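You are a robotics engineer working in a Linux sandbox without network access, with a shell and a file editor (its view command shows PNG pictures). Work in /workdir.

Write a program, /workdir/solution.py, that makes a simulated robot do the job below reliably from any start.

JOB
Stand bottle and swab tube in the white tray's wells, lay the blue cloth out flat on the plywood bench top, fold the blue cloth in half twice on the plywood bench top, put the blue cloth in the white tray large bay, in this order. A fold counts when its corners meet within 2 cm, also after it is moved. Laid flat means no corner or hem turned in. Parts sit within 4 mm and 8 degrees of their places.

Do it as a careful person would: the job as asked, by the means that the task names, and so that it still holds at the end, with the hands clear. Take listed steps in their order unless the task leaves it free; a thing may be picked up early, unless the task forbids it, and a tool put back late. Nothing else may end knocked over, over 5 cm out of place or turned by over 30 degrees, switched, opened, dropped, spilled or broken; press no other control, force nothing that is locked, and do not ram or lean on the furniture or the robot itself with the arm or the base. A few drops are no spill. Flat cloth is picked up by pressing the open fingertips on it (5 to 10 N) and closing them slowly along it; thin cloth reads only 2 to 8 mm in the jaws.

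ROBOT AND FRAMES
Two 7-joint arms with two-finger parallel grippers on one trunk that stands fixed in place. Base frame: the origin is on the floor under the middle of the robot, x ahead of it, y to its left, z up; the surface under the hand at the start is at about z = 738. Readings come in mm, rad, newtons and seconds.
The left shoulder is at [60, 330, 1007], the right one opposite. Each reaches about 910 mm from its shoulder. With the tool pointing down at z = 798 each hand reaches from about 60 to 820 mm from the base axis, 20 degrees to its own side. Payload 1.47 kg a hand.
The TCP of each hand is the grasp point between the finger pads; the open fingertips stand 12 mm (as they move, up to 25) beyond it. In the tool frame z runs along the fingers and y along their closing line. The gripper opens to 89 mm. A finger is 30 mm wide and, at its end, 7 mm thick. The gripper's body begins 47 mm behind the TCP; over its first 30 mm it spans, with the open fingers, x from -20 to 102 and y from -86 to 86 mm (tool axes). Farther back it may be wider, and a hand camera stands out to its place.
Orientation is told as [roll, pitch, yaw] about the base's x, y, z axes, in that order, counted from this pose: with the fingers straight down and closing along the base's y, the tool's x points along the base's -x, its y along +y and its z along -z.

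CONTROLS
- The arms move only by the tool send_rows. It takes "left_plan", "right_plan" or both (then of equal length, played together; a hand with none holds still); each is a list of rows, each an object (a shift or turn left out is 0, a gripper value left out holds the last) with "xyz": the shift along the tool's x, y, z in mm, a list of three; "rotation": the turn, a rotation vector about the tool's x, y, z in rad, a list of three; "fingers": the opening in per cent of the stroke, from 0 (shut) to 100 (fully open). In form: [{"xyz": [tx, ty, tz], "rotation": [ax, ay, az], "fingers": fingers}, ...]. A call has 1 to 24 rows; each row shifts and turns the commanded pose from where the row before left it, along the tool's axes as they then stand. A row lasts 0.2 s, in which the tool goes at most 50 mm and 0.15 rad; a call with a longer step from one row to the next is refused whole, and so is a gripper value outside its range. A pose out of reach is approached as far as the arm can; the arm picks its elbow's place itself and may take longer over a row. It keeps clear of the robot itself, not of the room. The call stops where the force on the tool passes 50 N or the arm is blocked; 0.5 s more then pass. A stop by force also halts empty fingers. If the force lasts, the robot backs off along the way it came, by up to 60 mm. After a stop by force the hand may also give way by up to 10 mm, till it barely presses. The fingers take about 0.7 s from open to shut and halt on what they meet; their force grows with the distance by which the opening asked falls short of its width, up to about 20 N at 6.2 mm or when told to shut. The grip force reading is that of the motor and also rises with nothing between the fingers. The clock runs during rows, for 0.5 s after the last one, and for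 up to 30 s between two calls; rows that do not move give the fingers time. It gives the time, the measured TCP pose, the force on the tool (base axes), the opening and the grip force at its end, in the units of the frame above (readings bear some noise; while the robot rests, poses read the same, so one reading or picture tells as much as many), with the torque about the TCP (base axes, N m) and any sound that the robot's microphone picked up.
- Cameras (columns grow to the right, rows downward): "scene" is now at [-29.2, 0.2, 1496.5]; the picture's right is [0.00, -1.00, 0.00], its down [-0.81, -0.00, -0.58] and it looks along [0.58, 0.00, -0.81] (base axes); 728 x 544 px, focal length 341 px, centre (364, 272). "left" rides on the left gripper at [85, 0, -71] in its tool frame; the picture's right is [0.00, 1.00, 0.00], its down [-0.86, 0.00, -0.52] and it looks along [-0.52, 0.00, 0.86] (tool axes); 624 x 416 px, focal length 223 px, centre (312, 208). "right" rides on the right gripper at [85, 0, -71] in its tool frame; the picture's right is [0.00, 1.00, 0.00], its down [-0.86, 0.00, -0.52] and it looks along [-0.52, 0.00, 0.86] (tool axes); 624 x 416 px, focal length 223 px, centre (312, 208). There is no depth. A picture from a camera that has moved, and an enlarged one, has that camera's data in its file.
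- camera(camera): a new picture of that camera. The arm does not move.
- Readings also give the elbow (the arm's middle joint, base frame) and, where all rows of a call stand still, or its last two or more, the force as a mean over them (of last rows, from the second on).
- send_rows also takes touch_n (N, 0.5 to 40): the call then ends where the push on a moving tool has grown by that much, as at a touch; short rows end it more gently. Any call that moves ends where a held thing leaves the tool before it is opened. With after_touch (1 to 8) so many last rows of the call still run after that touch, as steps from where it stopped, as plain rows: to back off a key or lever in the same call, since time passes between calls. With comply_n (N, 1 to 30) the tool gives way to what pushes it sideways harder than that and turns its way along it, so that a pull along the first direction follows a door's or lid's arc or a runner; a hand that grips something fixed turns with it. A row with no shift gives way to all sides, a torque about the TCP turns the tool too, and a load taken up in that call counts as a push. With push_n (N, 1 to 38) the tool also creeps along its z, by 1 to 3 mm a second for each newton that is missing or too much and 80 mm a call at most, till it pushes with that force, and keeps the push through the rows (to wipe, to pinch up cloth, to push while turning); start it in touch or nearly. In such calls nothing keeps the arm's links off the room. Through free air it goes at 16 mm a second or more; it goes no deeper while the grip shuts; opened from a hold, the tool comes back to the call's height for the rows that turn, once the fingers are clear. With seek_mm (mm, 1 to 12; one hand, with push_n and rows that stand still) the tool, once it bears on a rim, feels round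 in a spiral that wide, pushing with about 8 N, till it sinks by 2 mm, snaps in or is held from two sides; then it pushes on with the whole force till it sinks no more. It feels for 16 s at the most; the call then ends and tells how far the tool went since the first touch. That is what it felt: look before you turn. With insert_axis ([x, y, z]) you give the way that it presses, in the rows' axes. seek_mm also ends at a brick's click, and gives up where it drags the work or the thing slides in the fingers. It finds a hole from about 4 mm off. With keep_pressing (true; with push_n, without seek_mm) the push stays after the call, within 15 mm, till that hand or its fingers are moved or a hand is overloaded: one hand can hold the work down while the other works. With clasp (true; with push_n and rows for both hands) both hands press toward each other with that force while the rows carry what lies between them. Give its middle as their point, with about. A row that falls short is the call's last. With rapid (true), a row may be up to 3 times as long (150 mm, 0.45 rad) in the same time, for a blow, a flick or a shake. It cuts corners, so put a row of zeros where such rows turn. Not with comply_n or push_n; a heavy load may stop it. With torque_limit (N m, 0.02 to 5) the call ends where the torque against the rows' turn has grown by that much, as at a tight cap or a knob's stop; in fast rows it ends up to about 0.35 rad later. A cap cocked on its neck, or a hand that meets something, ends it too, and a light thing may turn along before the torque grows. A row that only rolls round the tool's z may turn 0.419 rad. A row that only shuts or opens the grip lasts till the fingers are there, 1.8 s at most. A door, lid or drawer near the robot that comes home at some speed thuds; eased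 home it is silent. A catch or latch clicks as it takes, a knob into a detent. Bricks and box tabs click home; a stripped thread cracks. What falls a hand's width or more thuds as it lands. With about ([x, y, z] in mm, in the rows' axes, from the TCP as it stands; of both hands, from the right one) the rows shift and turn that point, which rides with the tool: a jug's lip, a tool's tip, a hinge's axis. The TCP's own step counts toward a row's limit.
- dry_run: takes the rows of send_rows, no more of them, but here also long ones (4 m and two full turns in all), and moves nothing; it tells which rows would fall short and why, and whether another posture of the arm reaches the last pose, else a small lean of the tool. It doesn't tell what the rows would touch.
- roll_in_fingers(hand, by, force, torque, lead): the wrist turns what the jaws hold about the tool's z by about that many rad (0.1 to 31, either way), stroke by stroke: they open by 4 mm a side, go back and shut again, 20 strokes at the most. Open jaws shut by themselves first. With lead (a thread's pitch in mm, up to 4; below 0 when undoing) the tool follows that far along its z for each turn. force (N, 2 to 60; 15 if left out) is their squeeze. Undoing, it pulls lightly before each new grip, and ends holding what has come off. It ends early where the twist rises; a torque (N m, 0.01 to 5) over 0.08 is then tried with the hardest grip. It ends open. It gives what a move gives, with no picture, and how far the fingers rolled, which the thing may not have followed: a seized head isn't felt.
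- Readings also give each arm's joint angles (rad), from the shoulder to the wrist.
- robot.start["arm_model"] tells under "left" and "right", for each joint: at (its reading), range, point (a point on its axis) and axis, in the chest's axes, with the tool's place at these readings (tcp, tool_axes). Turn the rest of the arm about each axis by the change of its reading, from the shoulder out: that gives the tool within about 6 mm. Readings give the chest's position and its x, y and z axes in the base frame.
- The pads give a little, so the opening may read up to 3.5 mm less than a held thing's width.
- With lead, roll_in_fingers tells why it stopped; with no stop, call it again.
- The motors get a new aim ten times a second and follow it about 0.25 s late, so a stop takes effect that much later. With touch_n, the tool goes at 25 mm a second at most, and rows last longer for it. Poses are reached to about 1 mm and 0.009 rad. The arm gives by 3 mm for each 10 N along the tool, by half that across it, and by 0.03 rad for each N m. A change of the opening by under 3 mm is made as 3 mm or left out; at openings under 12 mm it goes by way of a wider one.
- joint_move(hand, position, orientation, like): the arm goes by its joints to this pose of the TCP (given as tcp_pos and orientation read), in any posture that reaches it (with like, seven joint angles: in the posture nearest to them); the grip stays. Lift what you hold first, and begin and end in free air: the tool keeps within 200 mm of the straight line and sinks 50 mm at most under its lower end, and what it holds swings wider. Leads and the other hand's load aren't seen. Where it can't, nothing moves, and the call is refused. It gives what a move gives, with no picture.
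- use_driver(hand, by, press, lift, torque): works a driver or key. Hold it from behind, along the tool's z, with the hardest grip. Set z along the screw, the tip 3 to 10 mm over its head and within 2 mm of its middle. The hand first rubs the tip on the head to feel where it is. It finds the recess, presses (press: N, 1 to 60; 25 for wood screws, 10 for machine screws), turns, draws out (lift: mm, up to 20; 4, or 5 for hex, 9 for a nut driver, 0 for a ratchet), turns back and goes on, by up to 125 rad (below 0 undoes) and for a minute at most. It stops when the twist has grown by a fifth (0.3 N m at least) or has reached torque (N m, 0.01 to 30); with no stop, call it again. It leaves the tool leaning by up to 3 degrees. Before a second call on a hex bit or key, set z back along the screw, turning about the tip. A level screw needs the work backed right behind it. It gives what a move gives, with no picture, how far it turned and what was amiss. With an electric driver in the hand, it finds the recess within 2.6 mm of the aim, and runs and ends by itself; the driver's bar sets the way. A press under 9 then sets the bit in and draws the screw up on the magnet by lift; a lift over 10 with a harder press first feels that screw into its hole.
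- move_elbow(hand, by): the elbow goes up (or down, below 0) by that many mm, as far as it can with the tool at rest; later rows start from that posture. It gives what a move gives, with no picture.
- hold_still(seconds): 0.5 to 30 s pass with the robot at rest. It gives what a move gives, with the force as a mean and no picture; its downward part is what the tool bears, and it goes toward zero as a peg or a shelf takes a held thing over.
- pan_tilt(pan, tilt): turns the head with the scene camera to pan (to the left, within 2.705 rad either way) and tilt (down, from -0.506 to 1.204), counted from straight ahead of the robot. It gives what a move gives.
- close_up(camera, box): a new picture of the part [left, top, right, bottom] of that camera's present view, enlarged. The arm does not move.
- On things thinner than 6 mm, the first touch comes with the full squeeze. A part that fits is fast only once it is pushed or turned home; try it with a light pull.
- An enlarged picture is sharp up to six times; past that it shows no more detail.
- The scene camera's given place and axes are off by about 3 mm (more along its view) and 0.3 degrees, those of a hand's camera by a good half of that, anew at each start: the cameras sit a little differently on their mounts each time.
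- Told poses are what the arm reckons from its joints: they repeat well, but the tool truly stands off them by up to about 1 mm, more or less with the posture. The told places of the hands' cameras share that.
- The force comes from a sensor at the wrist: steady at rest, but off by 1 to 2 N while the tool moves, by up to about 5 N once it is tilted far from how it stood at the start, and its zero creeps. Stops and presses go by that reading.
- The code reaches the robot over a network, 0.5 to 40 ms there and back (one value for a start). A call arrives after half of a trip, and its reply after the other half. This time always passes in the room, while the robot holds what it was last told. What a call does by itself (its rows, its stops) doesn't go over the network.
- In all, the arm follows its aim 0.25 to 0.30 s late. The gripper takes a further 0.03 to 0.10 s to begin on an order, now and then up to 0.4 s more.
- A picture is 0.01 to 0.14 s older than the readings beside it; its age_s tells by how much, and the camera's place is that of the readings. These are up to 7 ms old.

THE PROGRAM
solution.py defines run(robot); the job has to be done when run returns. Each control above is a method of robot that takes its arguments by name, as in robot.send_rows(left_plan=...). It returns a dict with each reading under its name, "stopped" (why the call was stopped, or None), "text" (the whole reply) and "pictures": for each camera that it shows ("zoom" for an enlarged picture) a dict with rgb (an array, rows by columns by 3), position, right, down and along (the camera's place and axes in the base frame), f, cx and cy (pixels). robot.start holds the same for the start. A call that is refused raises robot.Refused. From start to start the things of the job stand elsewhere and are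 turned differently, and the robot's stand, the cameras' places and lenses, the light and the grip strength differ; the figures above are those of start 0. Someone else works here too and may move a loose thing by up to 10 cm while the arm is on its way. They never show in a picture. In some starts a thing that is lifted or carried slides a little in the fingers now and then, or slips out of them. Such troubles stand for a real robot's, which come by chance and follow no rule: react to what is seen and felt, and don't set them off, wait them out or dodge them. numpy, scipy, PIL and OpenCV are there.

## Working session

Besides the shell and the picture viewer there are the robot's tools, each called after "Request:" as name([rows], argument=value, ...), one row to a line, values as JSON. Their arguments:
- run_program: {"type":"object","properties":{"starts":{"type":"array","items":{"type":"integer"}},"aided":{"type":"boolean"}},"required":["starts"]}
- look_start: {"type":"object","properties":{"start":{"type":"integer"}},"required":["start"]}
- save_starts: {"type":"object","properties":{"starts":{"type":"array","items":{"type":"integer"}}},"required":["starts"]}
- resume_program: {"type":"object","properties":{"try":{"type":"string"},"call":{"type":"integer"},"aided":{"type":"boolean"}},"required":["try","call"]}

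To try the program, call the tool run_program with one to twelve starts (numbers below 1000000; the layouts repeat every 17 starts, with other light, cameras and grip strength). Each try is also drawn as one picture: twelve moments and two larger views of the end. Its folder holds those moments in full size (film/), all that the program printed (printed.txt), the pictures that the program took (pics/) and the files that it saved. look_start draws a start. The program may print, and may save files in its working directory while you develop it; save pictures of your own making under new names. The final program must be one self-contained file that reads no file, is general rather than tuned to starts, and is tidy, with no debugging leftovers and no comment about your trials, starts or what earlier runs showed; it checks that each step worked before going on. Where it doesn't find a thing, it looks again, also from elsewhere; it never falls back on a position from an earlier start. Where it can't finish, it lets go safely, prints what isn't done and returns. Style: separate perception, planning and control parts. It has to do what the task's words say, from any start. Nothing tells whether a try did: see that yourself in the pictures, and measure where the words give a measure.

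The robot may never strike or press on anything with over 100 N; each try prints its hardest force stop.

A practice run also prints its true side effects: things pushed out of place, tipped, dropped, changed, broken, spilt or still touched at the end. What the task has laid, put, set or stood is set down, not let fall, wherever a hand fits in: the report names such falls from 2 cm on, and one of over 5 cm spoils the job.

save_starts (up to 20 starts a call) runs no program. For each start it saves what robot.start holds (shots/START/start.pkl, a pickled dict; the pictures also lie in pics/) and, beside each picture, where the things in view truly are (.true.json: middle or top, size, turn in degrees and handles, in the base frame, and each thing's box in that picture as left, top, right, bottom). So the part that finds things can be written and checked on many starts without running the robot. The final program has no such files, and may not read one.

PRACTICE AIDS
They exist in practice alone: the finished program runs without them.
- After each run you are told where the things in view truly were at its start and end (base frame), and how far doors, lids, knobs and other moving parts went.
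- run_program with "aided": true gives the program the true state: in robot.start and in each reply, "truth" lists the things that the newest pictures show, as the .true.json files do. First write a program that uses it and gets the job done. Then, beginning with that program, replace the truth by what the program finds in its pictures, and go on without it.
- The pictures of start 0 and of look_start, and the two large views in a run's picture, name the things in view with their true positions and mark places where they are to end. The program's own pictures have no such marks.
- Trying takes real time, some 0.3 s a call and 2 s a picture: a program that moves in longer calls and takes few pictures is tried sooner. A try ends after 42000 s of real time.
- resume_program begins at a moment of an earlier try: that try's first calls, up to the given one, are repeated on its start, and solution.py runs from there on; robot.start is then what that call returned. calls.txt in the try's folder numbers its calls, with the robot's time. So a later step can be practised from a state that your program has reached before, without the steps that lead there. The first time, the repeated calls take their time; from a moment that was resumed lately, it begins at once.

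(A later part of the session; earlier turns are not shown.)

```bash
cd /workdir && sed -n 292,345p src/i_job_cloth.py; cat dev/x27.py
```

```text
    def smooth_corners(self, first, pull, height):
        """Strokes two opposite corners open, each while the other hand holds the cloth, and draws them `pull` apart.

        Returns each corner with how blunt it then is, or nothing if the strokes did not come about.
        """
        sheet = self.cloth.sheet
        pair = {index: ClothHands(self.place, carry) for index, carry in plan_strokes(self.body.arms, sheet, first).items()}
        seen = []
        if pair and all(hands.approach() and hands.aim_at_cloth(self.cloth) for hands in pair.values()):
            for hands in pair.values():
                hands.press(LIGHT_PRESS)
            for hands in pair.values():
                hands.stroke(height)
            if pull > 3:
                self.body.follow({hand: [shifted(self.body.pose(hand), hands.lead * pull / 2)]
                                  for hands in pair.values() for hand in hands.shares}, step=3, push_n=LIGHT_PRESS)
            self.body.lift_off(SIDE, 100)
            seen = [(sheet.corners[index], bluntness(self.eyes.look(*hands.shares), sheet, index)) for index, hands in pair.items()]
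        self.locate()
        return [(corner, value) for corner, value in seen if value is not None]

    def smooth(self, height):
        """Opens all four corners and pulls the cloth square; returns the corners that were checked, as above."""
        sheet = self.cloth.sheet
        longer = int(np.argmax(sheet.diagonals))
        along = sheet.corners[longer] - sheet.middle
        seen = self.smooth_corners(longer, 0, height)
        sheet = self.cloth.sheet
        other = int(np.argmin(np.abs((sheet.corners[:2] - sheet.middle) @ along)))
        pull = min(1.3 * (sheet.diagonals.mean() - sheet.diagonals[other]), 30)
        return seen + self.smooth_corners(other, pull, height) if self.lies_open() else seen

    def lies_open(self):
        return is_open(self.cloth) and self.room.holds(self.cloth.sheet.corners)

    def spread(self, laid):
        """Lays the cloth out flat on the free plywood; `laid` is the way that it was last drawn, if that is known."""
        best, setbacks, smoothings = 0.0 if laid is None else self.cloth.share, 0, 0
        for _ in range(SPREADING_MOVES):
            sheet, blunt = self.cloth.sheet, []
            if self.cloth.share > 0.8 and (laid is not None or not self.room.holds(sheet.corners)):
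                back = np.zeros(3) if laid is None else sheet.outward[sheet.side_toward(-laid)] * DRAW_LENGTH
                self.draw(back + self.room.way_in(sheet.corners + back, EDGE_MARGIN + 8))
            for _ in range(2):
                if self.lies_open():
                    seen = self.checked_corners = self.smooth(5.5 if blunt else 7)
                    blunt = [corner for corner, value in seen if value > 8.5 + smoothings ** 2 / 2]
                    if len(seen) == 4 and not blunt and self.lies_open() and is_flat(self.cloth, smoothings):
                        return
                    smoothings += 1
            setbacks, best = (0, self.cloth.share) if self.cloth.share > best + 0.04 or blunt else (setbacks + 1, best)
            laid = self.shake_out(laid, blunt, setbacks)
            self.locate()
FOLDING_ATTEMPTS = 2
def corner_view(spy, place, cloth):
    body = place.body; sheet = cloth.sheet; ahead = place.bench.ahead
    c = sheet.corners[np.argmin(sheet.corners @ (ahead + left_of(ahead)))]
    pose = Pose(c + ahead * 70 + UP * 110, tool_axes(-UP, -ahead))
    body.prepare('left', [pose]); body.move('left', shifted(pose, UP * 100), pose, opening=80, settle=1)
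    spy.tag = '_k'; place.eyes.look('left', c + level(sheet.middle - c) * 25 + CIRCLE * 60); spy.tag = ''
CELLS = [(0.07, 0, 30), (0.07, 4.2, 30), (0.14, 0, 30), (0.1, 0, 22)]
def run(robot):
    spy, place = start_dev(robot); body = place.body; n = layout_of(robot)
    trace_fold2(spy, place); place.survey()
    for kind in (BOTTLE, TUBE): ItemTask(place, kind).run()
    task = ClothTask(place); task.locate(); left = left_of(place.bench.ahead)
    def offs():
        q = np.array(spy.thing('cloth')['own_corners'])[np.argsort(spy.layer)]; q = q[1:] - q[0]; return np.r_[-q @ left, q @ left_of(left)]
    for attempt in range(2):
        task.spread(task.spines() if attempt else None); task.fold_across(); task.locate()
        if not is_rectangle(task.cloth, 332, 166, 14): continue
        task.fold_again(); task.locate()
        if is_rectangle(task.cloth, 166, 166, 16): break
    else: return
    for k in range(4):
        corner_view(spy, place, task.cloth); before = offs()
        if np.abs(before).max() > 28 or not is_rectangle(task.cloth, 168, 168, 22): break
        slant, shut, depth = CELLS[(n + k) % 4]
        carry = plan_stowing(task.cloth.sheet, place.tray, depth); sh = carry.shares['left']
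        sh = sh._replace(pinch=sh.pinch._replace(slant=slant, point=sh.pinch.point + UP * TRAY_FLOOR * (k == 1)))
        lay = carry.lay if k == 0 else carry.lay._replace(end=place.tray.bay() + left * 290 if k == 1 else at_height(sh.pinch.point + left * 60, body.table))
        hands = ClothHands(place, Carry({'left': sh}, lay))
        print('\n T%d' % k, (slant, shut, depth), end=' ')
        if not (hands.approach() and hands.aim_at_sheet(task.cloth.sheet)): break
        hands.press(7); hands.slide_fingers(hands.opening, 12, 4, 7, True); j = body.opening('left')
        spy.tag = '_w'; place.eyes.look('left'); 
        body.send({'left': [{'xyz': [0, 0, -1.75]}, {'xyz': [0, 0, -0.01]}, {'fingers': 100 * shut / STROKE}]})
        hands.rise(20); place.eyes.look('left'); spy.tag = ''
        print(j, body.opening('left'), body.grasp_force('left'), (offs() - before).round().astype(int), end=' ')
        if k < 2: hands.lead_in()
        else:
            s = at_height(body.pose('left').p, body.table)
            hands.carry([(s + hands.lead * 10 + UP * 25, hands.lead), (s + hands.lead * 30 + UP * 50, hands.lead)] + laying_course(lay)[-1:], 15); hands.let_go(28)
        spy.pending = 0; view = place.overview(); cloth = find_cloth_far(place.eyes.look('scene', lay.end + CIRCLE * 250), body.table + 2)
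        task.cloth = cloth; print((offs() - before).round().astype(int), cloth.sheet.lengths.round().astype(int), end=' ')
def find_cloth_far(view, z):
    plan = Plan((120, -300), (1000, 1100), z, 1.25)
    mask = (view.sample(view.evidence('blue'), plan.points) > 0).astype(np.uint8)
    return Cloth(plan.place(blobs(cv2.morphologyEx(mask, cv2.MORPH_OPEN, disc(3)), 5000)[0]))
plain_run = run
def run(robot):
    try: plain_run(robot)
    except Exception: print(traceback.format_exc()[-300:])
```

```bash
cd /workdir && cat src/c_see_cloth.py src/g_control.py
```

```text
CLOTH_SIDE = 332.0
OUTLINE_STEP = 2.0
EDGE_CONTRAST = 0.005

# A corner of the cloth's outline. Its two edges (counter-clockwise one first) are unit vectors
# away from it, with the lengths over which they run straight. A bold one is sharp and stands far out.
Corner = namedtuple('Corner', 'point index angle edges runs boldness')


def fit_line(points):
    """A point on the best line through these points, and its direction from the first to the last."""
    middle = points.mean(axis=0)
    direction = np.linalg.svd(points - middle, full_matrices=False)[2][0]
    return middle, direction * np.sign(direction @ (points[-1] - points[0]))


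def crossing(first, second):
    """Where two level lines meet."""
    normal = left_of(second[1])
    slope = first[1] @ normal
    return first[0] + first[1] * ((second[0] - first[0]) @ normal) / (slope if abs(slope) > 1e-3 else 1e-3)


class Cloth:
    """The cloth's outline as seen from above, counter-clockwise in even steps, and the share of its area that shows."""

    def __init__(self, points):
        points = gaussian_filter1d(points, 1.0, axis=0, mode='wrap')
        signed_area = cv2.contourArea(points[:, :2].astype(np.float32), True)
        loop = np.vstack([points, points[:1]])[::1 if signed_area > 0 else -1]
        walked = np.r_[0, np.cumsum(np.linalg.norm(np.diff(loop, axis=0), axis=1))]
        marks = np.arange(0, walked[-1], OUTLINE_STEP)
        self.outline = np.column_stack([np.interp(marks, walked, column) for column in loop.T])
        self.share = abs(signed_area) / CLOTH_SIDE ** 2
        self.middle = self.outline.mean(axis=0)
        self.corners = self.find_corners()
        self.sheet = fit_sheet(self)

    def stretch(self, index, start, end):
        """The outline from `start` to `end` mm after one of its points."""
        count = int(abs(end - start) / OUTLINE_STEP) + 1
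        return self.outline[np.round(index + np.linspace(start, end, count) / OUTLINE_STEP).astype(int) % len(self.outline)]

    def bends(self, arm):
        """How far the outline turns left at each point, measured over `arm` mm each way."""
        count = int(arm / OUTLINE_STEP)
        after = np.roll(self.outline, -count, axis=0) - self.outline
        before = np.roll(after, count, axis=0)
        return np.arctan2(np.cross(before, after)[:, 2], np.sum(before * after, axis=1))

    def find_corners(self):
        bends, kinks = self.bends(16), np.abs(self.bends(10)) > 0.36
        boldness = 1.55 * self.bends(70) + 1.3 * self.bends(8)
        corners = []
        for index in np.flatnonzero((bends > 0.5) & (bends == maximum_filter1d(bends, 17, mode='wrap'))):
            runs, lines = [], []
            for way in (1, -1):
                steps = np.arange(8, 260)
                kinked = np.r_[kinks[(index + way * steps[:-1]) % len(kinks)], True]
                runs.append(steps[kinked.argmax()] * OUTLINE_STEP + 4)
                lines.append(fit_line(self.stretch(index, way * 7, way * np.clip(runs[-1] - 4, 22, 50))))
            tip, point = crossing(*lines), self.outline[index]
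            bluntness = np.linalg.norm(self.stretch(index, -10, 10) - tip, axis=1).min()
            angle = float(np.arccos(np.clip(lines[0][1] @ lines[1][1], -1, 1)))
            corners.append(Corner(tip if bluntness < 6 else point, index, angle, (lines[0][1], lines[1][1]), runs, boldness[index]))
        return corners

    def nearest(self, point):
        return self.outline[np.argmin(np.linalg.norm(self.outline - point, axis=1))]


class Sheet:
    """A four-sided figure, given by its sides' lines counter-clockwise; side i runs from corner i to the next."""

    def __init__(self, lines):
        self.lines = lines
        self.corners = np.array([crossing(lines[i - 1], lines[i]) for i in range(4)])
        self.middles = (self.corners + np.roll(self.corners, -1, axis=0)) / 2
        self.lengths = np.linalg.norm(np.roll(self.corners, -1, axis=0) - self.corners, axis=1)
        self.outward = np.array([-left_of(along) for _, along in lines])
        self.middle = self.corners.mean(axis=0)
        self.diagonals = np.linalg.norm(self.corners[:2] - self.corners[2:], axis=1)

    def side_toward(self, direction):
        return int(np.argmax(self.outward @ direction))


def fit_sheet(cloth):
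    """The four-sided figure that follows the cloth's outline best."""
    box = cv2.boxPoints(cv2.minAreaRect(cloth.outline[:, :2].astype(np.float32)))
    box = [at_height(p, cloth.middle[2]) for p in box[::1 if cv2.contourArea(box, True) > 0 else -1]]
    sheet = Sheet([(box[i], level(box[(i + 1) % 4] - box[i])) for i in range(4)])
    side = np.argmax([(cloth.outline - middle) @ outward for middle, outward in zip(sheet.middles, sheet.outward)], axis=0)
    lines = []
    for i, (_, along) in enumerate(sheet.lines):
        position = (cloth.outline - sheet.middles[i]) @ along
        own = np.flatnonzero((side == i) & (np.abs(position) < 0.42 * sheet.lengths[i]))
        lines.append(fit_line(cloth.outline[own[np.argsort(position[own])]]) if len(own) > 10 else sheet.lines[i])
    return Sheet(lines)


def misfit(cloth):
    """How far the outline strays from its figure's sides, and how far it stays from its corners."""
    sheet = cloth.sheet
    outside = np.max([(cloth.outline - middle) @ outward for middle, outward in zip(sheet.middles, sheet.outward)], axis=0)
    return np.abs(outside).max(), max(apart(cloth.nearest(corner), corner) for corner in sheet.corners)


def is_open(cloth):
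    """Whether the cloth lies in one layer, but for ripples and curled corners."""
    return cloth.share > 0.92 and np.ptp(cloth.sheet.lengths) < 22 and misfit(cloth)[1] < 32


def is_flat(cloth, slack):
    """Whether the cloth shows its whole square, with no hem turned in."""
    sheet = cloth.sheet
    return (cloth.share > 0.96 - 0.005 * slack and np.ptp(sheet.lengths) < 13 + slack / 2
            and np.ptp(sheet.diagonals) < 16 + slack and misfit(cloth)[0] < 9 + slack / 3)


def is_rectangle(cloth, length, width, slack):
    """Whether the outline is a clean rectangle of this size, with no layer standing out by more than `slack`."""
    sides = cloth.sheet.lengths
    excess = np.roll(sides, int(sides[1::2].sum() > sides[::2].sum())) - [length, width, length, width]
    return -slack - 4 < excess.min() and excess.max() < slack and max(misfit(cloth)) < slack + 2


def lies_in_bay(cloth, tray):
    """Whether the cloth lies between the walls of the tray's large bay."""
    return (max(map(tray.distance, cloth.outline)) < 4 and abs((cloth.sheet.middle - tray.bay()) @ left_of(tray.ahead)) < 22
            and ((cloth.outline - tray.bay()) @ tray.ahead).max() < tray.scale * TRAY_WIDTH / 2 + 8)


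def refine_sheet(view, sheet, needed):
    """The figure as a hand camera sees it from nearby; None unless the needed sides are where they were."""
    blue, across = view.evidence('blue'), np.arange(-22, 22.1, 0.5)
    lines = list(sheet.lines)
    for i, (_, along) in enumerate(sheet.lines):
        points = sheet.middles[i] + np.linspace(-0.46, 0.46, 60)[:, None] * sheet.lengths[i] * along
        profiles = view.sample(blue, points[:, None] + across[:, None] * sheet.outward[i])
        counts = (profiles > 0).sum(axis=1)
        beyond = np.take_along_axis(profiles, np.minimum(counts[:, None] + np.arange(4, 9), len(across) - 1), axis=1)
        clear = ((profiles[:, :6].min(axis=1) > 0.5) & (beyond.max(axis=1) < -0.5)
                 & (np.linalg.norm((points - view.position)[:, :2], axis=1) < 260))
        if clear.sum() >= 6:
            lines[i] = sheet.middles[i] + sheet.outward[i] * (across[0] + 0.5 * np.median(counts[clear])), along
        elif i in needed:
            return None
    return Sheet(lines)


def find_cloth(view, level_z, allowed):
    """The largest patch of blue wherever allowed(point) holds; None if there is none."""
    plan = Plan((120, -700), (1000, 700), level_z, 1.25)
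    mask = (view.sample(view.evidence('blue'), plan.points) > 0).astype(np.uint8)
    for outline in blobs(cv2.morphologyEx(mask, cv2.MORPH_OPEN, disc(3)), 5000):
        if allowed(plan.place(outline).mean(axis=0)):
            return Cloth(plan.place(outline))
    return None


def has_moved(view, cloth):
    """Whether blue shows outside the cloth's known outline; the hands may hide part of it."""
    plan = Plan(cloth.outline.min(axis=0) - 100, cloth.outline.max(axis=0) + 100, cloth.middle[2], 3.0)
    outside = cv2.dilate(plan.fill(cloth.outline), disc(5)) == 0
    return np.sum(outside & (view.sample(view.evidence('blue'), plan.points) > 0.8)) * plan.cell ** 2 > 500


def cloth_shift(view, cloth, point):
    """How far the cloth round a point lies from where its known outline has it; None if it is not there."""
    search, half = 24, 62
    wide = Plan(point - half - search, point + half + search, cloth.middle[2], 1.0)
    seen = view.sample(view.evidence('blue'), wide.points)
    expected = 2 * wide.fill(cloth.outline).astype(np.float32) - 1
    inner = seen[search:-search, search:-search]
    agreement = cv2.matchTemplate(expected, inner, cv2.TM_CCORR)[::-1, ::-1] / max(np.abs(inner).sum(), 3000)
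    shifts = Plan((-search, -search), (search, search), 0, 1.0).points
    best = np.unravel_index(np.argmax(agreement - 0.0012 * np.linalg.norm(shifts, axis=2)), agreement.shape)
    return shifts[best] if agreement[best] > 0.8 and np.abs(shifts[best]).max() < search else None


def bluntness(view, sheet, index):
    """How far the cloth stays from one of the figure's corners, seen from nearby; None if it is not there."""
    seen = refine_sheet(view, sheet, ((index - 1) % 4, index))
    if seen is None:
        return None
    corner = seen.corners[index]
    plan = Plan(corner - 50, corner + 50, corner[2], 1.0)
    blue = cv2.morphologyEx((view.sample(view.evidence('blue'), plan.points) > 0).astype(np.uint8), cv2.MORPH_OPEN, disc(3))
    return float(np.linalg.norm(plan.points - corner, axis=2)[blue > 0].min(initial=50))


def innermost_edge(view, corner, along, inward):
    """How far in from a corner the innermost edge of a layer begins that runs roughly `along`."""
    depths, lengths = np.arange(-10, 55, 0.25), np.arange(14, 50, 0.5)[:, None, None]
    profiles = [view.sample(view.light, corner + lengths * (along + slope * inward) + depths[:, None] * inward)
                for slope in np.arange(-0.4, 0.41, 0.02)]
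    steps = np.abs(np.median(gaussian_filter1d(profiles, 2, axis=2, order=1), axis=1)).max(axis=0)
    return depths[(steps > EDGE_CONTRAST) & (steps == maximum_filter1d(steps, 49))].max(initial=depths[0])


def corner_spread(view, sheet, index):
    """How far apart the layers' corners lie at one of the figure's corners, as far as they show."""
    corner, first, second = sheet.corners[index], sheet.lines[index][1], -sheet.lines[index - 1][1]
    plan = Plan(corner - 70, corner + 70, corner[2], 0.5)
    blue = cv2.morphologyEx((view.sample(view.evidence('blue'), plan.points) > 0).astype(np.uint8), cv2.MORPH_OPEN, disc(3))
    points = plan.points[blue > 0]
    if not len(points):
        return np.inf
    tips = [points[np.argmin(points @ (first * share + second * (1 - share)))] for share in (0.5, 0.25, 0.75)]
    tips.append(tips[0] + first * innermost_edge(view, tips[0], second, first) + second * innermost_edge(view, tips[0], first, second))
    return max(apart(*pair) for pair in itertools.combinations(tips, 2))


def lopsidedness(view, point, lead, middle):
    """How much farther the cloth reaches ahead of a raised point than behind it."""
    blue, reaches, steps = view.evidence('blue'), [], np.arange(80, 200)
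    starts = point + np.arange(4, 24, 2)[:, None, None] * level(middle - point)
    for way in (1, -1):
        profiles = view.sample(blue, starts + steps[:, None] * way * lead)
        reaches.append(np.median(np.where(gaussian_filter1d(profiles, 1.5) > 0, steps, steps[0]).max(axis=1)))
    return float(reaches[0] - reaches[1])

# ======================================================================================
# Control
# ======================================================================================

class Body:
    """Moves the arms and takes pictures."""

    ROWS_PER_CALL = 24
    EASY = 0.8

    def __init__(self, robot):
        self.robot = robot
        self.readings = robot.start
        chest = np.array(robot.start['chest position'], float)
        self.arms = {hand: ArmModel(hand, robot.start['arm_model'][hand], chest) for hand in SIDE}
        self.table = NOMINAL_TABLE

    def pose(self, hand):
        angles = self.readings[hand + '_orientation']
        return Pose(np.array(self.readings[hand + '_tcp_pos'], float),
                    Rotation.from_euler('xyz', angles).as_matrix() @ TOOL_AT_ZERO)

    def joints(self, hand):
        return np.array(self.readings[hand + '_joint angles'], float)

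    def opening(self, hand):
        return float(self.readings[hand + '_opening'])

    def grasp_force(self, hand):
        return float(self.readings[hand + '_grasp_force'])

    def send(self, plans, **options):
        """Plays rows for one or both hands; returns why they were stopped, or None."""
        for first in range(0, len(next(iter(plans.values()))), self.ROWS_PER_CALL):
            part = {hand + '_plan': rows[first:first + self.ROWS_PER_CALL] for hand, rows in plans.items()}
            self.readings = self.robot.send_rows(**part, **options)
            if self.readings['stopped']:
                return self.readings['stopped']
        return None

    def follow(self, paths, step=45.0, opening=None, settle=0, **options):
        """Leads the hands together through their poses; an opening may be given for each pose."""
        last = {hand: self.pose(hand) for hand in paths}
        plans = {hand: [] for hand in paths}
        length = len(next(iter(paths.values())))
        openings = opening if isinstance(opening, list) else [opening] * length
        for index in range(length):
            count = max(steps_between(last[hand], paths[hand][index], step, 0.14) for hand in paths)
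            for hand in paths:
                for pose in between(last[hand], paths[hand][index], count):
                    before = last[hand]
                    row = {'xyz': (before.R.T @ (pose.p - before.p)).tolist(),
                           'rotation': turn_vector(before.R.T @ pose.R).tolist()}
                    if openings[index] is not None:
                        row['fingers'] = 100 * min(openings[index], STROKE) / STROKE
                    plans[hand].append(row)
                    last[hand] = pose
        return self.send({hand: rows + [{}] * settle for hand, rows in plans.items()}, **options)

    def move(self, hand, *poses, **options):
        return self.follow({hand: list(poses)}, **options)

    def grip(self, hands, opening, **options):
        return self.send({hand: [{'fingers': 100 * opening / STROKE}] for hand in hands}, **options)

    def lift_off(self, hands, height):
        """Raises hands that press on something by this much, taking the load off slowly."""
        heights = [*np.arange(0.5, 3.1, 0.5), height]
        self.follow({hand: [shifted(self.pose(hand), UP * up) for up in heights] for hand in hands}, step=20, settle=1)

    def rise(self, hands, height):
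        """Lifts those hands that are lower to this height over the bench; hands close together part first."""
        if apart(self.pose('left').p, self.pose('right').p) < CLOSE_SPAN:
            self.follow({hand: [shifted(self.pose(hand), left_of(AHEAD) * SIDE[hand] * 110 + UP * 40)] for hand in SIDE})
        low = [hand for hand in hands if self.pose(hand).p[2] < self.table + height - 15]
        paths = {}
        for hand in low:
            pose = self.pose(hand)
            paths[hand] = [self.arms[hand].staging(pose, self.table + min(height, 160)),
                           self.arms[hand].staging(pose, self.table + height)]
        if paths:
            self.follow(paths)

    def go_by_joints(self, hand, pose, posture):
        """Tells whether the arm found a way to this pose and posture."""
        angles = Rotation.from_matrix(pose.R @ TOOL_AT_ZERO).as_euler('xyz')
        try:
            self.readings = self.robot.joint_move(hand=hand, position=pose.p.tolist(),
                                                  orientation=angles.tolist(), like=posture.tolist())
        except self.robot.Refused:
            return False
        return True

    def swing(self, hand, pose, posture):
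        """Changes an arm's posture by its joints, high over the bench, and in several goes if need be."""
        arm = self.arms[hand]
        self.rise([hand], TRAVEL_HEIGHT)
        for share in (0, 0.5, 0.3, 0.7):
            partway = self.joints(hand) + share * (posture - self.joints(hand))
            if share:
                self.go_by_joints(hand, arm.staging(arm.forward(partway)[0], self.table + TRAVEL_HEIGHT), partway)
            if self.go_by_joints(hand, pose, posture):
                return

    def prepare(self, hand, poses):
        """Gives the arm a posture from which it can go straight through all these poses."""
        arm = self.arms[hand]
        present = arm.track(self.joints(hand), poses)[1]
        if present > self.EASY:
            stage = arm.staging(poses[0], self.table + TRAVEL_HEIGHT)
            posture, strain = arm.best_start([stage] + poses)
            if strain < present - 0.2:
                self.swing(hand, stage, posture)

    def park(self, *hands):
        """Takes hands out to the sides, clear of the work and of the head camera's view."""
        paths = {}
        for hand in hands:
            pose = Pose(np.array([330.0, 480.0 * SIDE[hand], self.table + TRAVEL_HEIGHT]),
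                        tool_axes(-UP, AHEAD - SIDE[hand] * left_of(AHEAD)))
            if norm(pose.p - self.pose(hand).p) > 30:
                paths[hand] = [pose]
        self.rise(list(paths), TRAVEL_HEIGHT)
        for hand, poses in paths.items():
            self.prepare(hand, poses)
        if paths:
            self.follow(paths)

    def touch_down(self, hand, depth, force=3.0):
        """Lowers a hand gently by up to `depth`; tells whether it met something."""
        stop = self.move(hand, shifted(self.pose(hand), -UP * depth), step=3.0, touch_n=force)
        return stop is not None and not has_slipped(stop)


def has_slipped(stop):
    return stop is not None and 'left the tool' in stop


class Eyes:
    """Takes pictures of given places, with what is known of the cameras' errors taken out."""

    def __init__(self, robot, body):
        self.robot, self.body = robot, body
        self.at_start = {name: View(picture) for name, picture in robot.start['pictures'].items()}
        self.tool_at_start = {hand: body.pose(hand) for hand in SIDE}
        self.corrections = {name: np.zeros(3) for name in ('scene', 'left', 'right')}

    def box(self, camera, points):
        view = self.at_start[camera]
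        if camera in SIDE:
            now, then = self.body.pose(camera), self.tool_at_start[camera]
            points = then.p + (points - now.p) @ now.R @ then.R.T
        pixels = view.project(points)
        middle = (pixels.min(axis=0) + pixels.max(axis=0)) / 2
        share = np.clip((np.ptp(pixels, axis=0) / view.size).max(), 0.2, 1)
        low = np.clip(middle - view.size * share / 2, 0, view.size * (1 - share))
        return [int(v) for v in np.r_[low, low + view.size * share]]

    def look(self, camera, points=None):
        """A view from a camera, enlarged on these points if any are given."""
        if points is None:
            picture = self.robot.camera(camera=camera)['pictures'][camera]
        else:
            picture = self.robot.close_up(camera=camera, box=self.box(camera, np.asarray(points)))['pictures']['zoom']
        if camera not in SIDE:
            return View(picture, self.corrections[camera])
        tool = self.body.pose(camera)
        view = View(picture, tool.R @ self.corrections[camera])
        view.hide_gripper(tool)
        return view

    def calibrate(self, hand):
        """Corrects a hand camera's place by the shut fingertips, seen against the plywood."""
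        tool = self.body.pose(hand)
        error = fingertip_error(self.look(hand, cube(tool.p + tool.R[:, 2] * 20, 40)), tool)
        if error is not None:
            self.corrections[hand] += tool.R.T @ error
```

```bash
cd /workdir && cat src/a_geometry.py src/h_job_items.py src/e_plan_items.py; cat dev/ed.py
```

```text
"""Stands a bottle and a swab tube in a tray's wells, then spreads, folds and stows a cloth.

Parts: geometry, perception, planning, control, and the job that strings them together.
Lengths are in mm, angles in rad, places in the robot's base frame.
"""
import copy
import itertools
from collections import namedtuple

import cv2
import numpy as np
from scipy.ndimage import gaussian_filter1d, maximum_filter1d
from scipy.optimize import minimize
from scipy.spatial.transform import Rotation

# ======================================================================================
# Geometry
# ======================================================================================

UP = np.array([0.0, 0.0, 1.0])
AHEAD = np.array([1.0, 0.0, 0.0])
SIDE = {'left': 1, 'right': -1}
TOOL_AT_ZERO = np.diag([-1.0, 1.0, -1.0])
STROKE = 89.0
FINGER_HALF_WIDTH = 15.0

Pose = namedtuple('Pose', 'p R')


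class Failure(Exception):
    """A step that cannot be done."""


class Slip(Exception):
    """A carried thing has left its hold."""


def norm(v):
    return float(np.linalg.norm(v))


def unit(v):
    return np.asarray(v, float) / max(norm(v), 1e-9)


def level(v):
    """The horizontal unit vector along v."""
    return unit([v[0], v[1], 0.0])


def left_of(v):
    return np.array([-v[1], v[0], 0.0])


def heading(angle):
    return np.array([np.cos(angle), np.sin(angle), 0.0])


def bearing(v):
    return float(np.arctan2(v[1], v[0]))


def wrap(angle):
    return (angle + np.pi) % (2 * np.pi) - np.pi


def at_height(p, z):
    return np.array([p[0], p[1], z], float)


def apart(a, b):
    """The horizontal distance between two points."""
    return float(np.hypot(a[0] - b[0], a[1] - b[1]))


def turn(vector):
    return cv2.Rodrigues(np.asarray(vector, float))[0]


def turn_vector(R):
    return Rotation.from_matrix(R).as_rotvec()


def tool_axes(along, camera_side):
    """Tool axes with the fingers pointing `along` and the camera toward `camera_side`."""
    z = unit(along)
    x = unit(camera_side - z * (camera_side @ z))
    return np.column_stack([x, np.cross(z, x), z])


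def shifted(pose, shift):
    return Pose(pose.p + shift, pose.R)


def between(a, b, count):
    """`count` evenly spaced poses from after a up to b."""
    vector = turn_vector(a.R.T @ b.R)
    return [Pose(a.p + (b.p - a.p) * s, a.R @ turn(vector * s)) for s in np.arange(1, count + 1) / count]


def steps_between(a, b, step, angle):
    return max(1, int(np.ceil(max(norm(b.p - a.p) / step, norm(turn_vector(a.R.T @ b.R)) / angle))))


def fingertip(opening):
    """How far the fingertips stand beyond the TCP at an opening."""
    return float(np.interp(opening, [0, 20, 40, 62, 89], [25.3, 26.0, 24.7, 21.2, 12.8]))


def finger_depth(R, opening):
    """How far the lowest edge of the fingers lies under the TCP."""
    return -R[2, 2] * fingertip(opening) + FINGER_HALF_WIDTH * abs(R[2, 0])


# ======================================================================================
# The job
# ======================================================================================

def note(*words):
    """Progress and findings, for whoever watches the robot."""
    print(*words)


class Workplace:
    """What is known of the bench and the tray; kept up to date from the head camera."""

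    def __init__(self, robot):
        self.body = Body(robot)
        self.eyes = Eyes(robot, self.body)
        self.bench = self.tray = None

    def overview(self):
        """A look at the whole bench with the hands out of the way."""
        self.body.park('left', 'right')
        z = self.body.table
        reach = [[x, y, z] for x in (300, 860) for y in (-480, 560)]
        for points in (reach, None, reach):
            view = self.eyes.look('scene', points)
            tray = find_tray(view, z)
            if tray is not None:
                self.tray = tray
                return view
        if self.tray is None:
            raise Failure('the tray is not in sight')
        return view

    def survey(self):
        """Finds bench and tray, feels the bench's height and checks the hand cameras."""
        body = self.body
        view = self.overview()
        self.find_bench()
        spot = free_spot(view, self.bench, self.tray.place(0, -250), 80)
        heights = []
        for hand in SIDE:
            pose = Pose(spot + UP * 120, tool_axes(-UP, -SIDE[hand] * left_of(AHEAD)))
            body.prepare(hand, [pose])
            body.move(hand, shifted(pose, UP * 60), pose, opening=0, settle=2)
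            self.eyes.calibrate(hand)
            body.move(hand, shifted(pose, -UP * (100 - fingertip(0))), step=30)
            if body.touch_down(hand, 42):
                heights.append(body.pose(hand).p[2] - fingertip(0))
            body.park(hand)
        if not heights:
            raise Failure('the bench top could not be felt')
        body.table = min(heights) if np.ptp(heights) > 4 else float(np.mean(heights))
        self.overview()
        self.find_bench()

    def find_bench(self):
        for _ in range(3):
            self.bench = find_bench(self.eyes.look('scene'), self.body.table, self.tray)
            if self.bench is not None:
                return
        raise Failure('the edges of the plywood top are not in sight')

    def on_bench(self, point):
        ahead, left = self.bench.coordinates(point)
        return -10 < ahead < 750 and -60 < left < 1150


class ItemTask:
    """Stands the bottle or the swab tube in its well."""

    def __init__(self, place, kind):
        self.place, self.body, self.eyes, self.kind = place, place.body, place.eyes, kind
        self.scale, self.uncovered = 1.0, 0

    def locate(self):
        view = self.place.overview()
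        for _ in range(2):
            item = find_item(view, self.kind, self.body.table, self.place.tray, self.place.on_bench, self.scale)
            if item is not None:
                return view, item
            view = self.eyes.look('scene')
        return view, self.search_by_hand()

    def search_by_hand(self):
        """Looks down on the bench and into the tray with the hand cameras."""
        for hand, point in (('left', self.place.tray.centre), ('right', self.place.bench.place(250, 250))):
            pose = self.body.arms[hand].staging(Pose(point, tool_axes(-UP, AHEAD)), self.body.table + TRAVEL_HEIGHT)
            self.body.prepare(hand, [pose])
            self.body.move(hand, pose, opening=STROKE, settle=1)
            item = find_item(self.eyes.look(hand), self.kind, self.body.table, self.place.tray,
                             self.place.on_bench, self.scale)
            self.body.park(hand)
            if item is not None:
                return item
        return None

    def is_seated(self, item):
        return item is not None and is_upright(item) and apart(item.foot, self.place.tray.well(self.kind)) < 16

    def run(self):
        for _ in range(12):
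            view, item = self.locate()
            if self.is_seated(item):
                return True
            try:
                if item is None:
                    note(f'The {self.kind.name} is not in sight.')
                elif is_upright(item):
                    self.move_to_well(item)
                elif not self.uncover(view, item):
                    self.stand_up(view, item)
            except Slip as slip:
                note(f'The {self.kind.name} slipped.')
                self.give_up_hold(*slip.args)
        return self.is_seated(self.locate()[1])

    def uncover(self, view, item):
        """Draws the cloth off the item's cap if it lies over it; tells whether there was need."""
        cap = item.foot + item.axis * (self.kind.length * item.scale - 8) + UP * 5
        if self.uncovered >= 2 or not cloth_over(view, cap, 6):
            return False
        self.uncovered += 1
        body, place = self.body, self.place
        point = at_height(cap + item.axis * 58, body.table + 4)
        hand = min(SIDE, key=lambda h: apart(point, body.arms[h].shoulder))
        R = tool_axes(-UP, item.axis)
        poses = [reaching(body.arms[hand], point + item.axis * along + UP * up, R, R[:, 1])
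                 for along, up in ((0, 200), (0, 70), (0, 0), (10, 12), (100, 16), (100, 70))]
        body.prepare(hand, poses)
        body.move(hand, *poses[:2], opening=56)
        body.move(hand, poses[2], step=5, touch_n=4)
        body.grip([hand], 0)
        body.move(hand, *poses[3:5], step=15)
        body.grip([hand], 50)
        body.move(hand, poses[5])
        return True

    def look_closer(self, hand, item):
        """Finds the item again with the camera of the hand that hovers over it."""
        view = self.eyes.look(hand, cube(middle_of(item, self.kind), 0.5 * self.kind.length + 10))
        return refine_item(view, self.kind, item)

    def width(self):
        return 2 * self.kind.radius * self.scale

    def grips_body(self, hand):
        return abs(self.body.opening(hand) + 1 - self.width()) < 4.5

    def take(self, hand, item, grasp, clearance):
        """Lowers the open hand on an item and shuts it; the item in the tool's axes, or None."""
        body = self.body
        body.move(hand, shifted(grasp, UP * clearance), step=20)
        stopped = body.move(hand, grasp, step=5, touch_n=6)
        if stopped and body.pose(hand).p[2] > grasp.p[2] + 4:
            return None
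        body.grip([hand], 0)
        if not self.grips_body(hand):
            body.grip([hand], self.width() + 16)
            return None
        held = in_tool(item, body.pose(hand))
        return held._replace(foot=held.foot * [1, 0, 1], axis=unit(held.axis * [1, 0, 1]))

    def carry(self, hand, *poses, **options):
        if has_slipped(self.body.move(hand, *poses, **options)) or not self.grips_body(hand):
            raise Slip(hand)

    def give_up_hold(self, hand):
        """Lowers what the fingers may still have caught, and opens them."""
        if self.body.opening(hand) > 4:
            self.body.touch_down(hand, 55, 2.5)
        self.let_go(hand)

    def check_hold(self, hand, held):
        """The item's place in the hand, taken from a picture if it has clearly swung or slid sideways."""
        tool = self.body.pose(hand)
        item = in_base(held, tool)
        middle, reach = middle_of(item, self.kind), 0.5 * self.kind.length + 15
        seen = ItemMatcher(self.eyes.look(hand, cube(middle, reach - 15)), self.kind, middle, reach).held(item, tool)
        shift, swing = seen.foot - item.foot, norm(seen.axis - item.axis)
        seen = seen._replace(foot=seen.foot - seen.axis * (shift @ seen.axis))
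        slid = norm(seen.foot - item.foot) > 4.5 or swing > 0.1
        return in_tool(seen, tool) if slid and seen.score > 0.3 and norm(shift) < 28 and swing < 0.45 else held

    def set_down(self, hand, held, spot):
        """Stands the held item on the bench and opens the hand."""
        self.carry(hand, carrying(held, spot + UP * 24, UP, level(self.body.pose(hand).R[:, 1])), step=5, touch_n=5)
        self.body.touch_down(hand, 50)
        self.let_go(hand)

    def let_go(self, hand):
        self.body.send({hand: [{'fingers': 100 * (self.width() + extra) / STROKE} for extra in (6, 22)]})

    def stand_up(self, view, item):
        """Takes the lying item, turns it upright and stands it beside the tray."""
        body, kind, place = self.body, self.kind, self.place
        spot = free_spot(view, place.bench, place.tray.place(30, -225), 75)
        by_tray = min(place.tray.distance(item.foot + item.axis * along) for along in (50, 110)) < 45
        plan = None if by_tray else plan_uprighting(body.arms, kind, item, spot, body.table)
        if plan is None:
            return self.lay_handier(view, item)
        hand, hover = plan.hand, plan.poses[0]
        body.prepare(hand, plan.poses)
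        body.move(hand, body.arms[hand].staging(hover, body.table + 200), hover, opening=2 * kind.radius + 17, settle=1)
        item = self.look_closer(hand, item)
        if item is None:
            return
        self.scale = float(np.clip(item.scale, 0.95, 1.05))
        held = self.take(hand, item, side_grasp(kind, item), 45)
        if held is None:
            return
        poses = uprighting_poses(kind, held, body.pose(hand), spot, plan.toward)
        self.carry(hand, poses[0], step=15)
        self.carry(hand, *poses[1:], step=30, settle=1)
        self.set_down(hand, self.check_hold(hand, held), spot)
        body.move(hand, shifted(body.pose(hand), UP * 45 - plan.toward * 60), step=25)

    def lay_handier(self, view, item):
        """Moves an item that lies awkwardly to where it can be stood up."""
        body, kind, bench = self.body, self.kind, self.place.bench
        spot, axis = free_spot(view, bench, bench.place(130, 330), 85), -left_of(bench.ahead)
        plan = plan_relaying(body.arms, kind, item, spot, axis)
        if plan is None:
            raise Failure(f'the {kind.name} lies out of reach')
        hand, camera = plan
        grasp = waist_grasp(kind, item, camera)
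        hover = shifted(grasp, UP * 90)
        body.prepare(hand, [hover, grasp] + relaying_poses(grasp, camera, spot, axis))
        body.move(hand, body.arms[hand].staging(hover, body.table + 200), hover, opening=2 * kind.radius + 17, settle=1)
        item = self.look_closer(hand, item)
        if item is not None and self.take(hand, item, waist_grasp(kind, item, camera), 50) is not None:
            self.carry(hand, *relaying_poses(body.pose(hand), camera, spot, axis), step=25)
            body.touch_down(hand, 55)
            self.let_go(hand)

    def move_to_well(self, item):
        """Takes the standing item from above and lowers it into its well."""
        body, kind, tray = self.body, self.kind, self.place.tray
        camera_side = -left_of(tray.ahead)
        clearance = (kind.length - kind.top_grip) * self.scale + 32
        grasp = top_grasp(kind, item, camera_side)
        hover = shifted(grasp, UP * (clearance + 25))
        over_well = shifted(grasp, tray.well(kind) - item.foot + UP * 50)
        hand = min(SIDE, key=lambda h: body.arms[h].best_start([hover, grasp, over_well])[1] + (h == 'right'))
        body.prepare(hand, [hover, grasp, over_well])
        body.move(hand, body.arms[hand].staging(hover, body.table + 240), hover, opening=self.width() + 34, settle=1)
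        item = self.look_closer(hand, item)
        held = item and self.take(hand, item, top_grasp(kind, item, camera_side), clearance)
        if held is None:
            return
        if not self.insert(hand, held):
            held = self.check_hold(hand, held)
            pose = carrying(held, at_height(item.foot, body.table + 48), UP, level(body.pose(hand).R[:, 1]))
            self.carry(hand, Pose(at_height(body.pose(hand).p, pose.p[2]), pose.R), pose, step=25)
            self.set_down(hand, held, item.foot)
        body.move(hand, shifted(body.pose(hand), UP * clearance), step=20)

    def insert(self, hand, held):
        """Carries the item to its well and lets go of it there; tells whether that came about."""
        body, kind, tray = self.body, self.kind, self.place.tray
        closing, well = level(body.pose(hand).R[:, 1]), tray.well(kind)

        def over(point, height):
            return carrying(held, at_height(point, body.table + height), UP, closing)

        def height():
            return body.pose(hand).p[2] - over(well, TRAY_FLOOR).p[2]

        for _ in range(2):
            self.carry(hand, over(in_base(held, body.pose(hand)).foot, 48), step=15)
            self.carry(hand, over(well - tray.ahead * 62, 48), step=30, settle=2)
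            well = find_well(self.eyes.look(hand, cube(well + UP * 15, 45)), kind, well, tray.scale)
            if well is None:
                return False
            held = self.check_hold(hand, held)
            self.carry(hand, over(well, 48), over(well, WELL_TOP + 15), step=20, settle=1)
            body.touch_down(hand, WELL_TOP + 30, 2.5)
            first_touch = height()
            if first_touch > 14 and self.grips_body(hand):
                body.send({hand: [{}, {}]}, push_n=6, seek_mm=6)
            if height() < max(14, first_touch - 12) or not self.grips_body(hand):
                self.let_go(hand)
                return True
        return False

SIDE_GRASP_TILT = np.radians(50)
Uprighting = namedtuple('Uprighting', 'hand grasp spot toward poses')


def side_grasp(kind, item):
    """A grasp of a lying item that leans in from the cap's end, so that it leans down when the item stands."""
    R = tool_axes(-np.cos(SIDE_GRASP_TILT) * UP - np.sin(SIDE_GRASP_TILT) * item.axis, UP)
    floor = item.foot[2] - kind.radius
    point = item.foot + item.axis * kind.side_grip * item.scale
    return Pose(at_height(point, floor + finger_depth(R, 2 * kind.radius) + 2.0), R)


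def in_tool(item, tool):
    return item._replace(foot=tool.R.T @ (item.foot - tool.p), axis=tool.R.T @ item.axis)


def in_base(item, tool):
    return item._replace(foot=tool.p + tool.R @ item.foot, axis=tool.R @ item.axis)


def carrying(held, foot, axis, closing):
    """The tool's pose that gives a held item this foot and axis, with the fingers closing along `closing`."""
    def frame(along, across):
        return np.column_stack([along, across, np.cross(along, across)])
    R = frame(axis, closing) @ frame(unit(held.axis * [1, 0, 1]), np.array([0.0, 1.0, 0.0])).T
    return Pose(foot - R @ held.foot, R)


def uprighting_poses(kind, held, grasp, spot, toward):
    """Low over the bench to a spot, turning the item upright on the way."""
    lifted = shifted(grasp, UP * 36)
    upright = carrying(held, spot + UP * 24, UP, left_of(toward))
    poses = [lifted] + between(lifted, upright, 4)
    for index in (1, 2, 3):
        foot = in_base(held, poses[index]).foot
        poses[index] = shifted(poses[index], UP * max(0, spot[2] + 30 + kind.radius - foot[2]))
    return poses


def plan_uprighting(arms, kind, item, spot, table):
    """Which hand takes a lying item, and toward where it points when it stands the item on the spot."""
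    grasp = side_grasp(kind, item)
    held = in_tool(item, grasp)
    options = []
    for hand, swing in itertools.product(('right', 'left'), (0.5, -0.5, 0, 1, -1)):
        arm = arms[hand]
        toward = heading(bearing(spot - arm.shoulder) + swing)
        hover = shifted(grasp, UP * 70)
        poses = [hover, grasp] + uprighting_poses(kind, held, grasp, spot, toward)
        strain = arm.best_start([arm.staging(hover, table + TRAVEL_HEIGHT)] + poses)[1]
        options.append((strain, Uprighting(hand, grasp, spot, toward, poses)))
        if strain < 0.5:
            break
    strain, plan = min(options, key=lambda option: option[0])
    return plan if strain < 10 else None


def top_grasp(kind, item, camera_side):
    return Pose(item.foot + UP * kind.top_grip * item.scale, tool_axes(-UP, camera_side))


def waist_grasp(kind, item, camera):
    """A grasp of a lying item from straight above, with the camera toward its cap (1) or its foot (-1)."""
    height = item.foot[2] - kind.radius + fingertip(2 * kind.radius) + 3
    return Pose(at_height(middle_of(item, kind), height), tool_axes(-UP, camera * item.axis))


def relaying_poses(grasp, camera, spot, axis):
    """Low over the bench to a spot, turning a lying item to point along `axis`."""
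    lifted = shifted(grasp, UP * 40)
    return [lifted] + between(lifted, Pose(at_height(spot, lifted.p[2]), tool_axes(-UP, camera * axis)), 3)


def plan_relaying(arms, kind, item, spot, axis):
    """The hand and camera side that can move a lying item to a spot; None if there are none."""
    def strain(option):
        grasp = waist_grasp(kind, item, option[1])
        return arms[option[0]].best_start([shifted(grasp, UP * 90), grasp] + relaying_poses(grasp, option[1], spot, axis))[1]
    best = min(itertools.product(SIDE, (1, -1)), key=strain)
    return best if strain(best) < 10 else None
import glob
def sub(key,a,b):
    f=glob.glob('/workdir/src/'+key+'_*.py')[0] if len(key)==1 else key
    s=open(f).read(); assert s.count(a)==1,(f,s.count(a),a); open(f,'w').write(s.replace(a,b))
def block(key,start,end,new):
    f=glob.glob('/workdir/src/'+key+'_*.py')[0] if len(key)==1 else key
    s=open(f).read(); assert s.count(start)==1,(f,s.count(start),start); i=s.index(start); j=len(s) if end is None else s.index(end,i+1)
    open(f,'w').write(s[:i]+new+s[j:])
```

```bash
cd /workdir && cat dev/gap2.py; grep -n "TRAY_FLOOR\|TRAY_HEIGHT" src/b_perception.py | head; ls -d runs/* 2>/dev/null | tail -3; ls | head -30; df -h /workdir | tail -1
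```

```text
src=open('dev/gap.py').read().split("if __name__")[0]; exec(src)
rows=[]
for f in sys.argv[1:]:
    r=load(f)
    if not r: continue
    v,s,i,g,o=r; e=[]
    for EDGE_CONTRAST in (0.003,0.0045,0.007): e.append(corner_spread(v,s,i))
    rows.append((g,'%s%s G%.0f:%s'%(f.split('/')[1][9:],f[-5],g,'/'.join('%.0f'%x for x in e))))
print(*[r[1] for r in sorted(rows)],sep='; ')
15:TRAY_LENGTH, TRAY_WIDTH, TRAY_HEIGHT, TRAY_FLOOR = 300.0, 222.0, 29.0, 4.0
277:        floor = table + (TRAY_FLOOR if tray.distance(spot) < 0 else 0)
302:    plan = Plan((150, -450), (1000, 800), table + TRAY_HEIGHT / 2, 2.0)
324:            paint(image, view.project(np.vstack([outline + UP * 6, outline + UP * TRAY_HEIGHT]))
347:    outer_z, inner_z = np.where(toward_eye, TRAY_FLOOR, WELL_TOP), np.full(72, WELL_TOP)
runs/073_start147
runs/073_start155
runs/073_start55
__pycache__
dev
pics
runs
shots
solution.py
src
start0
tmp
/dev/vda        252G   16G   66G  20% /
```

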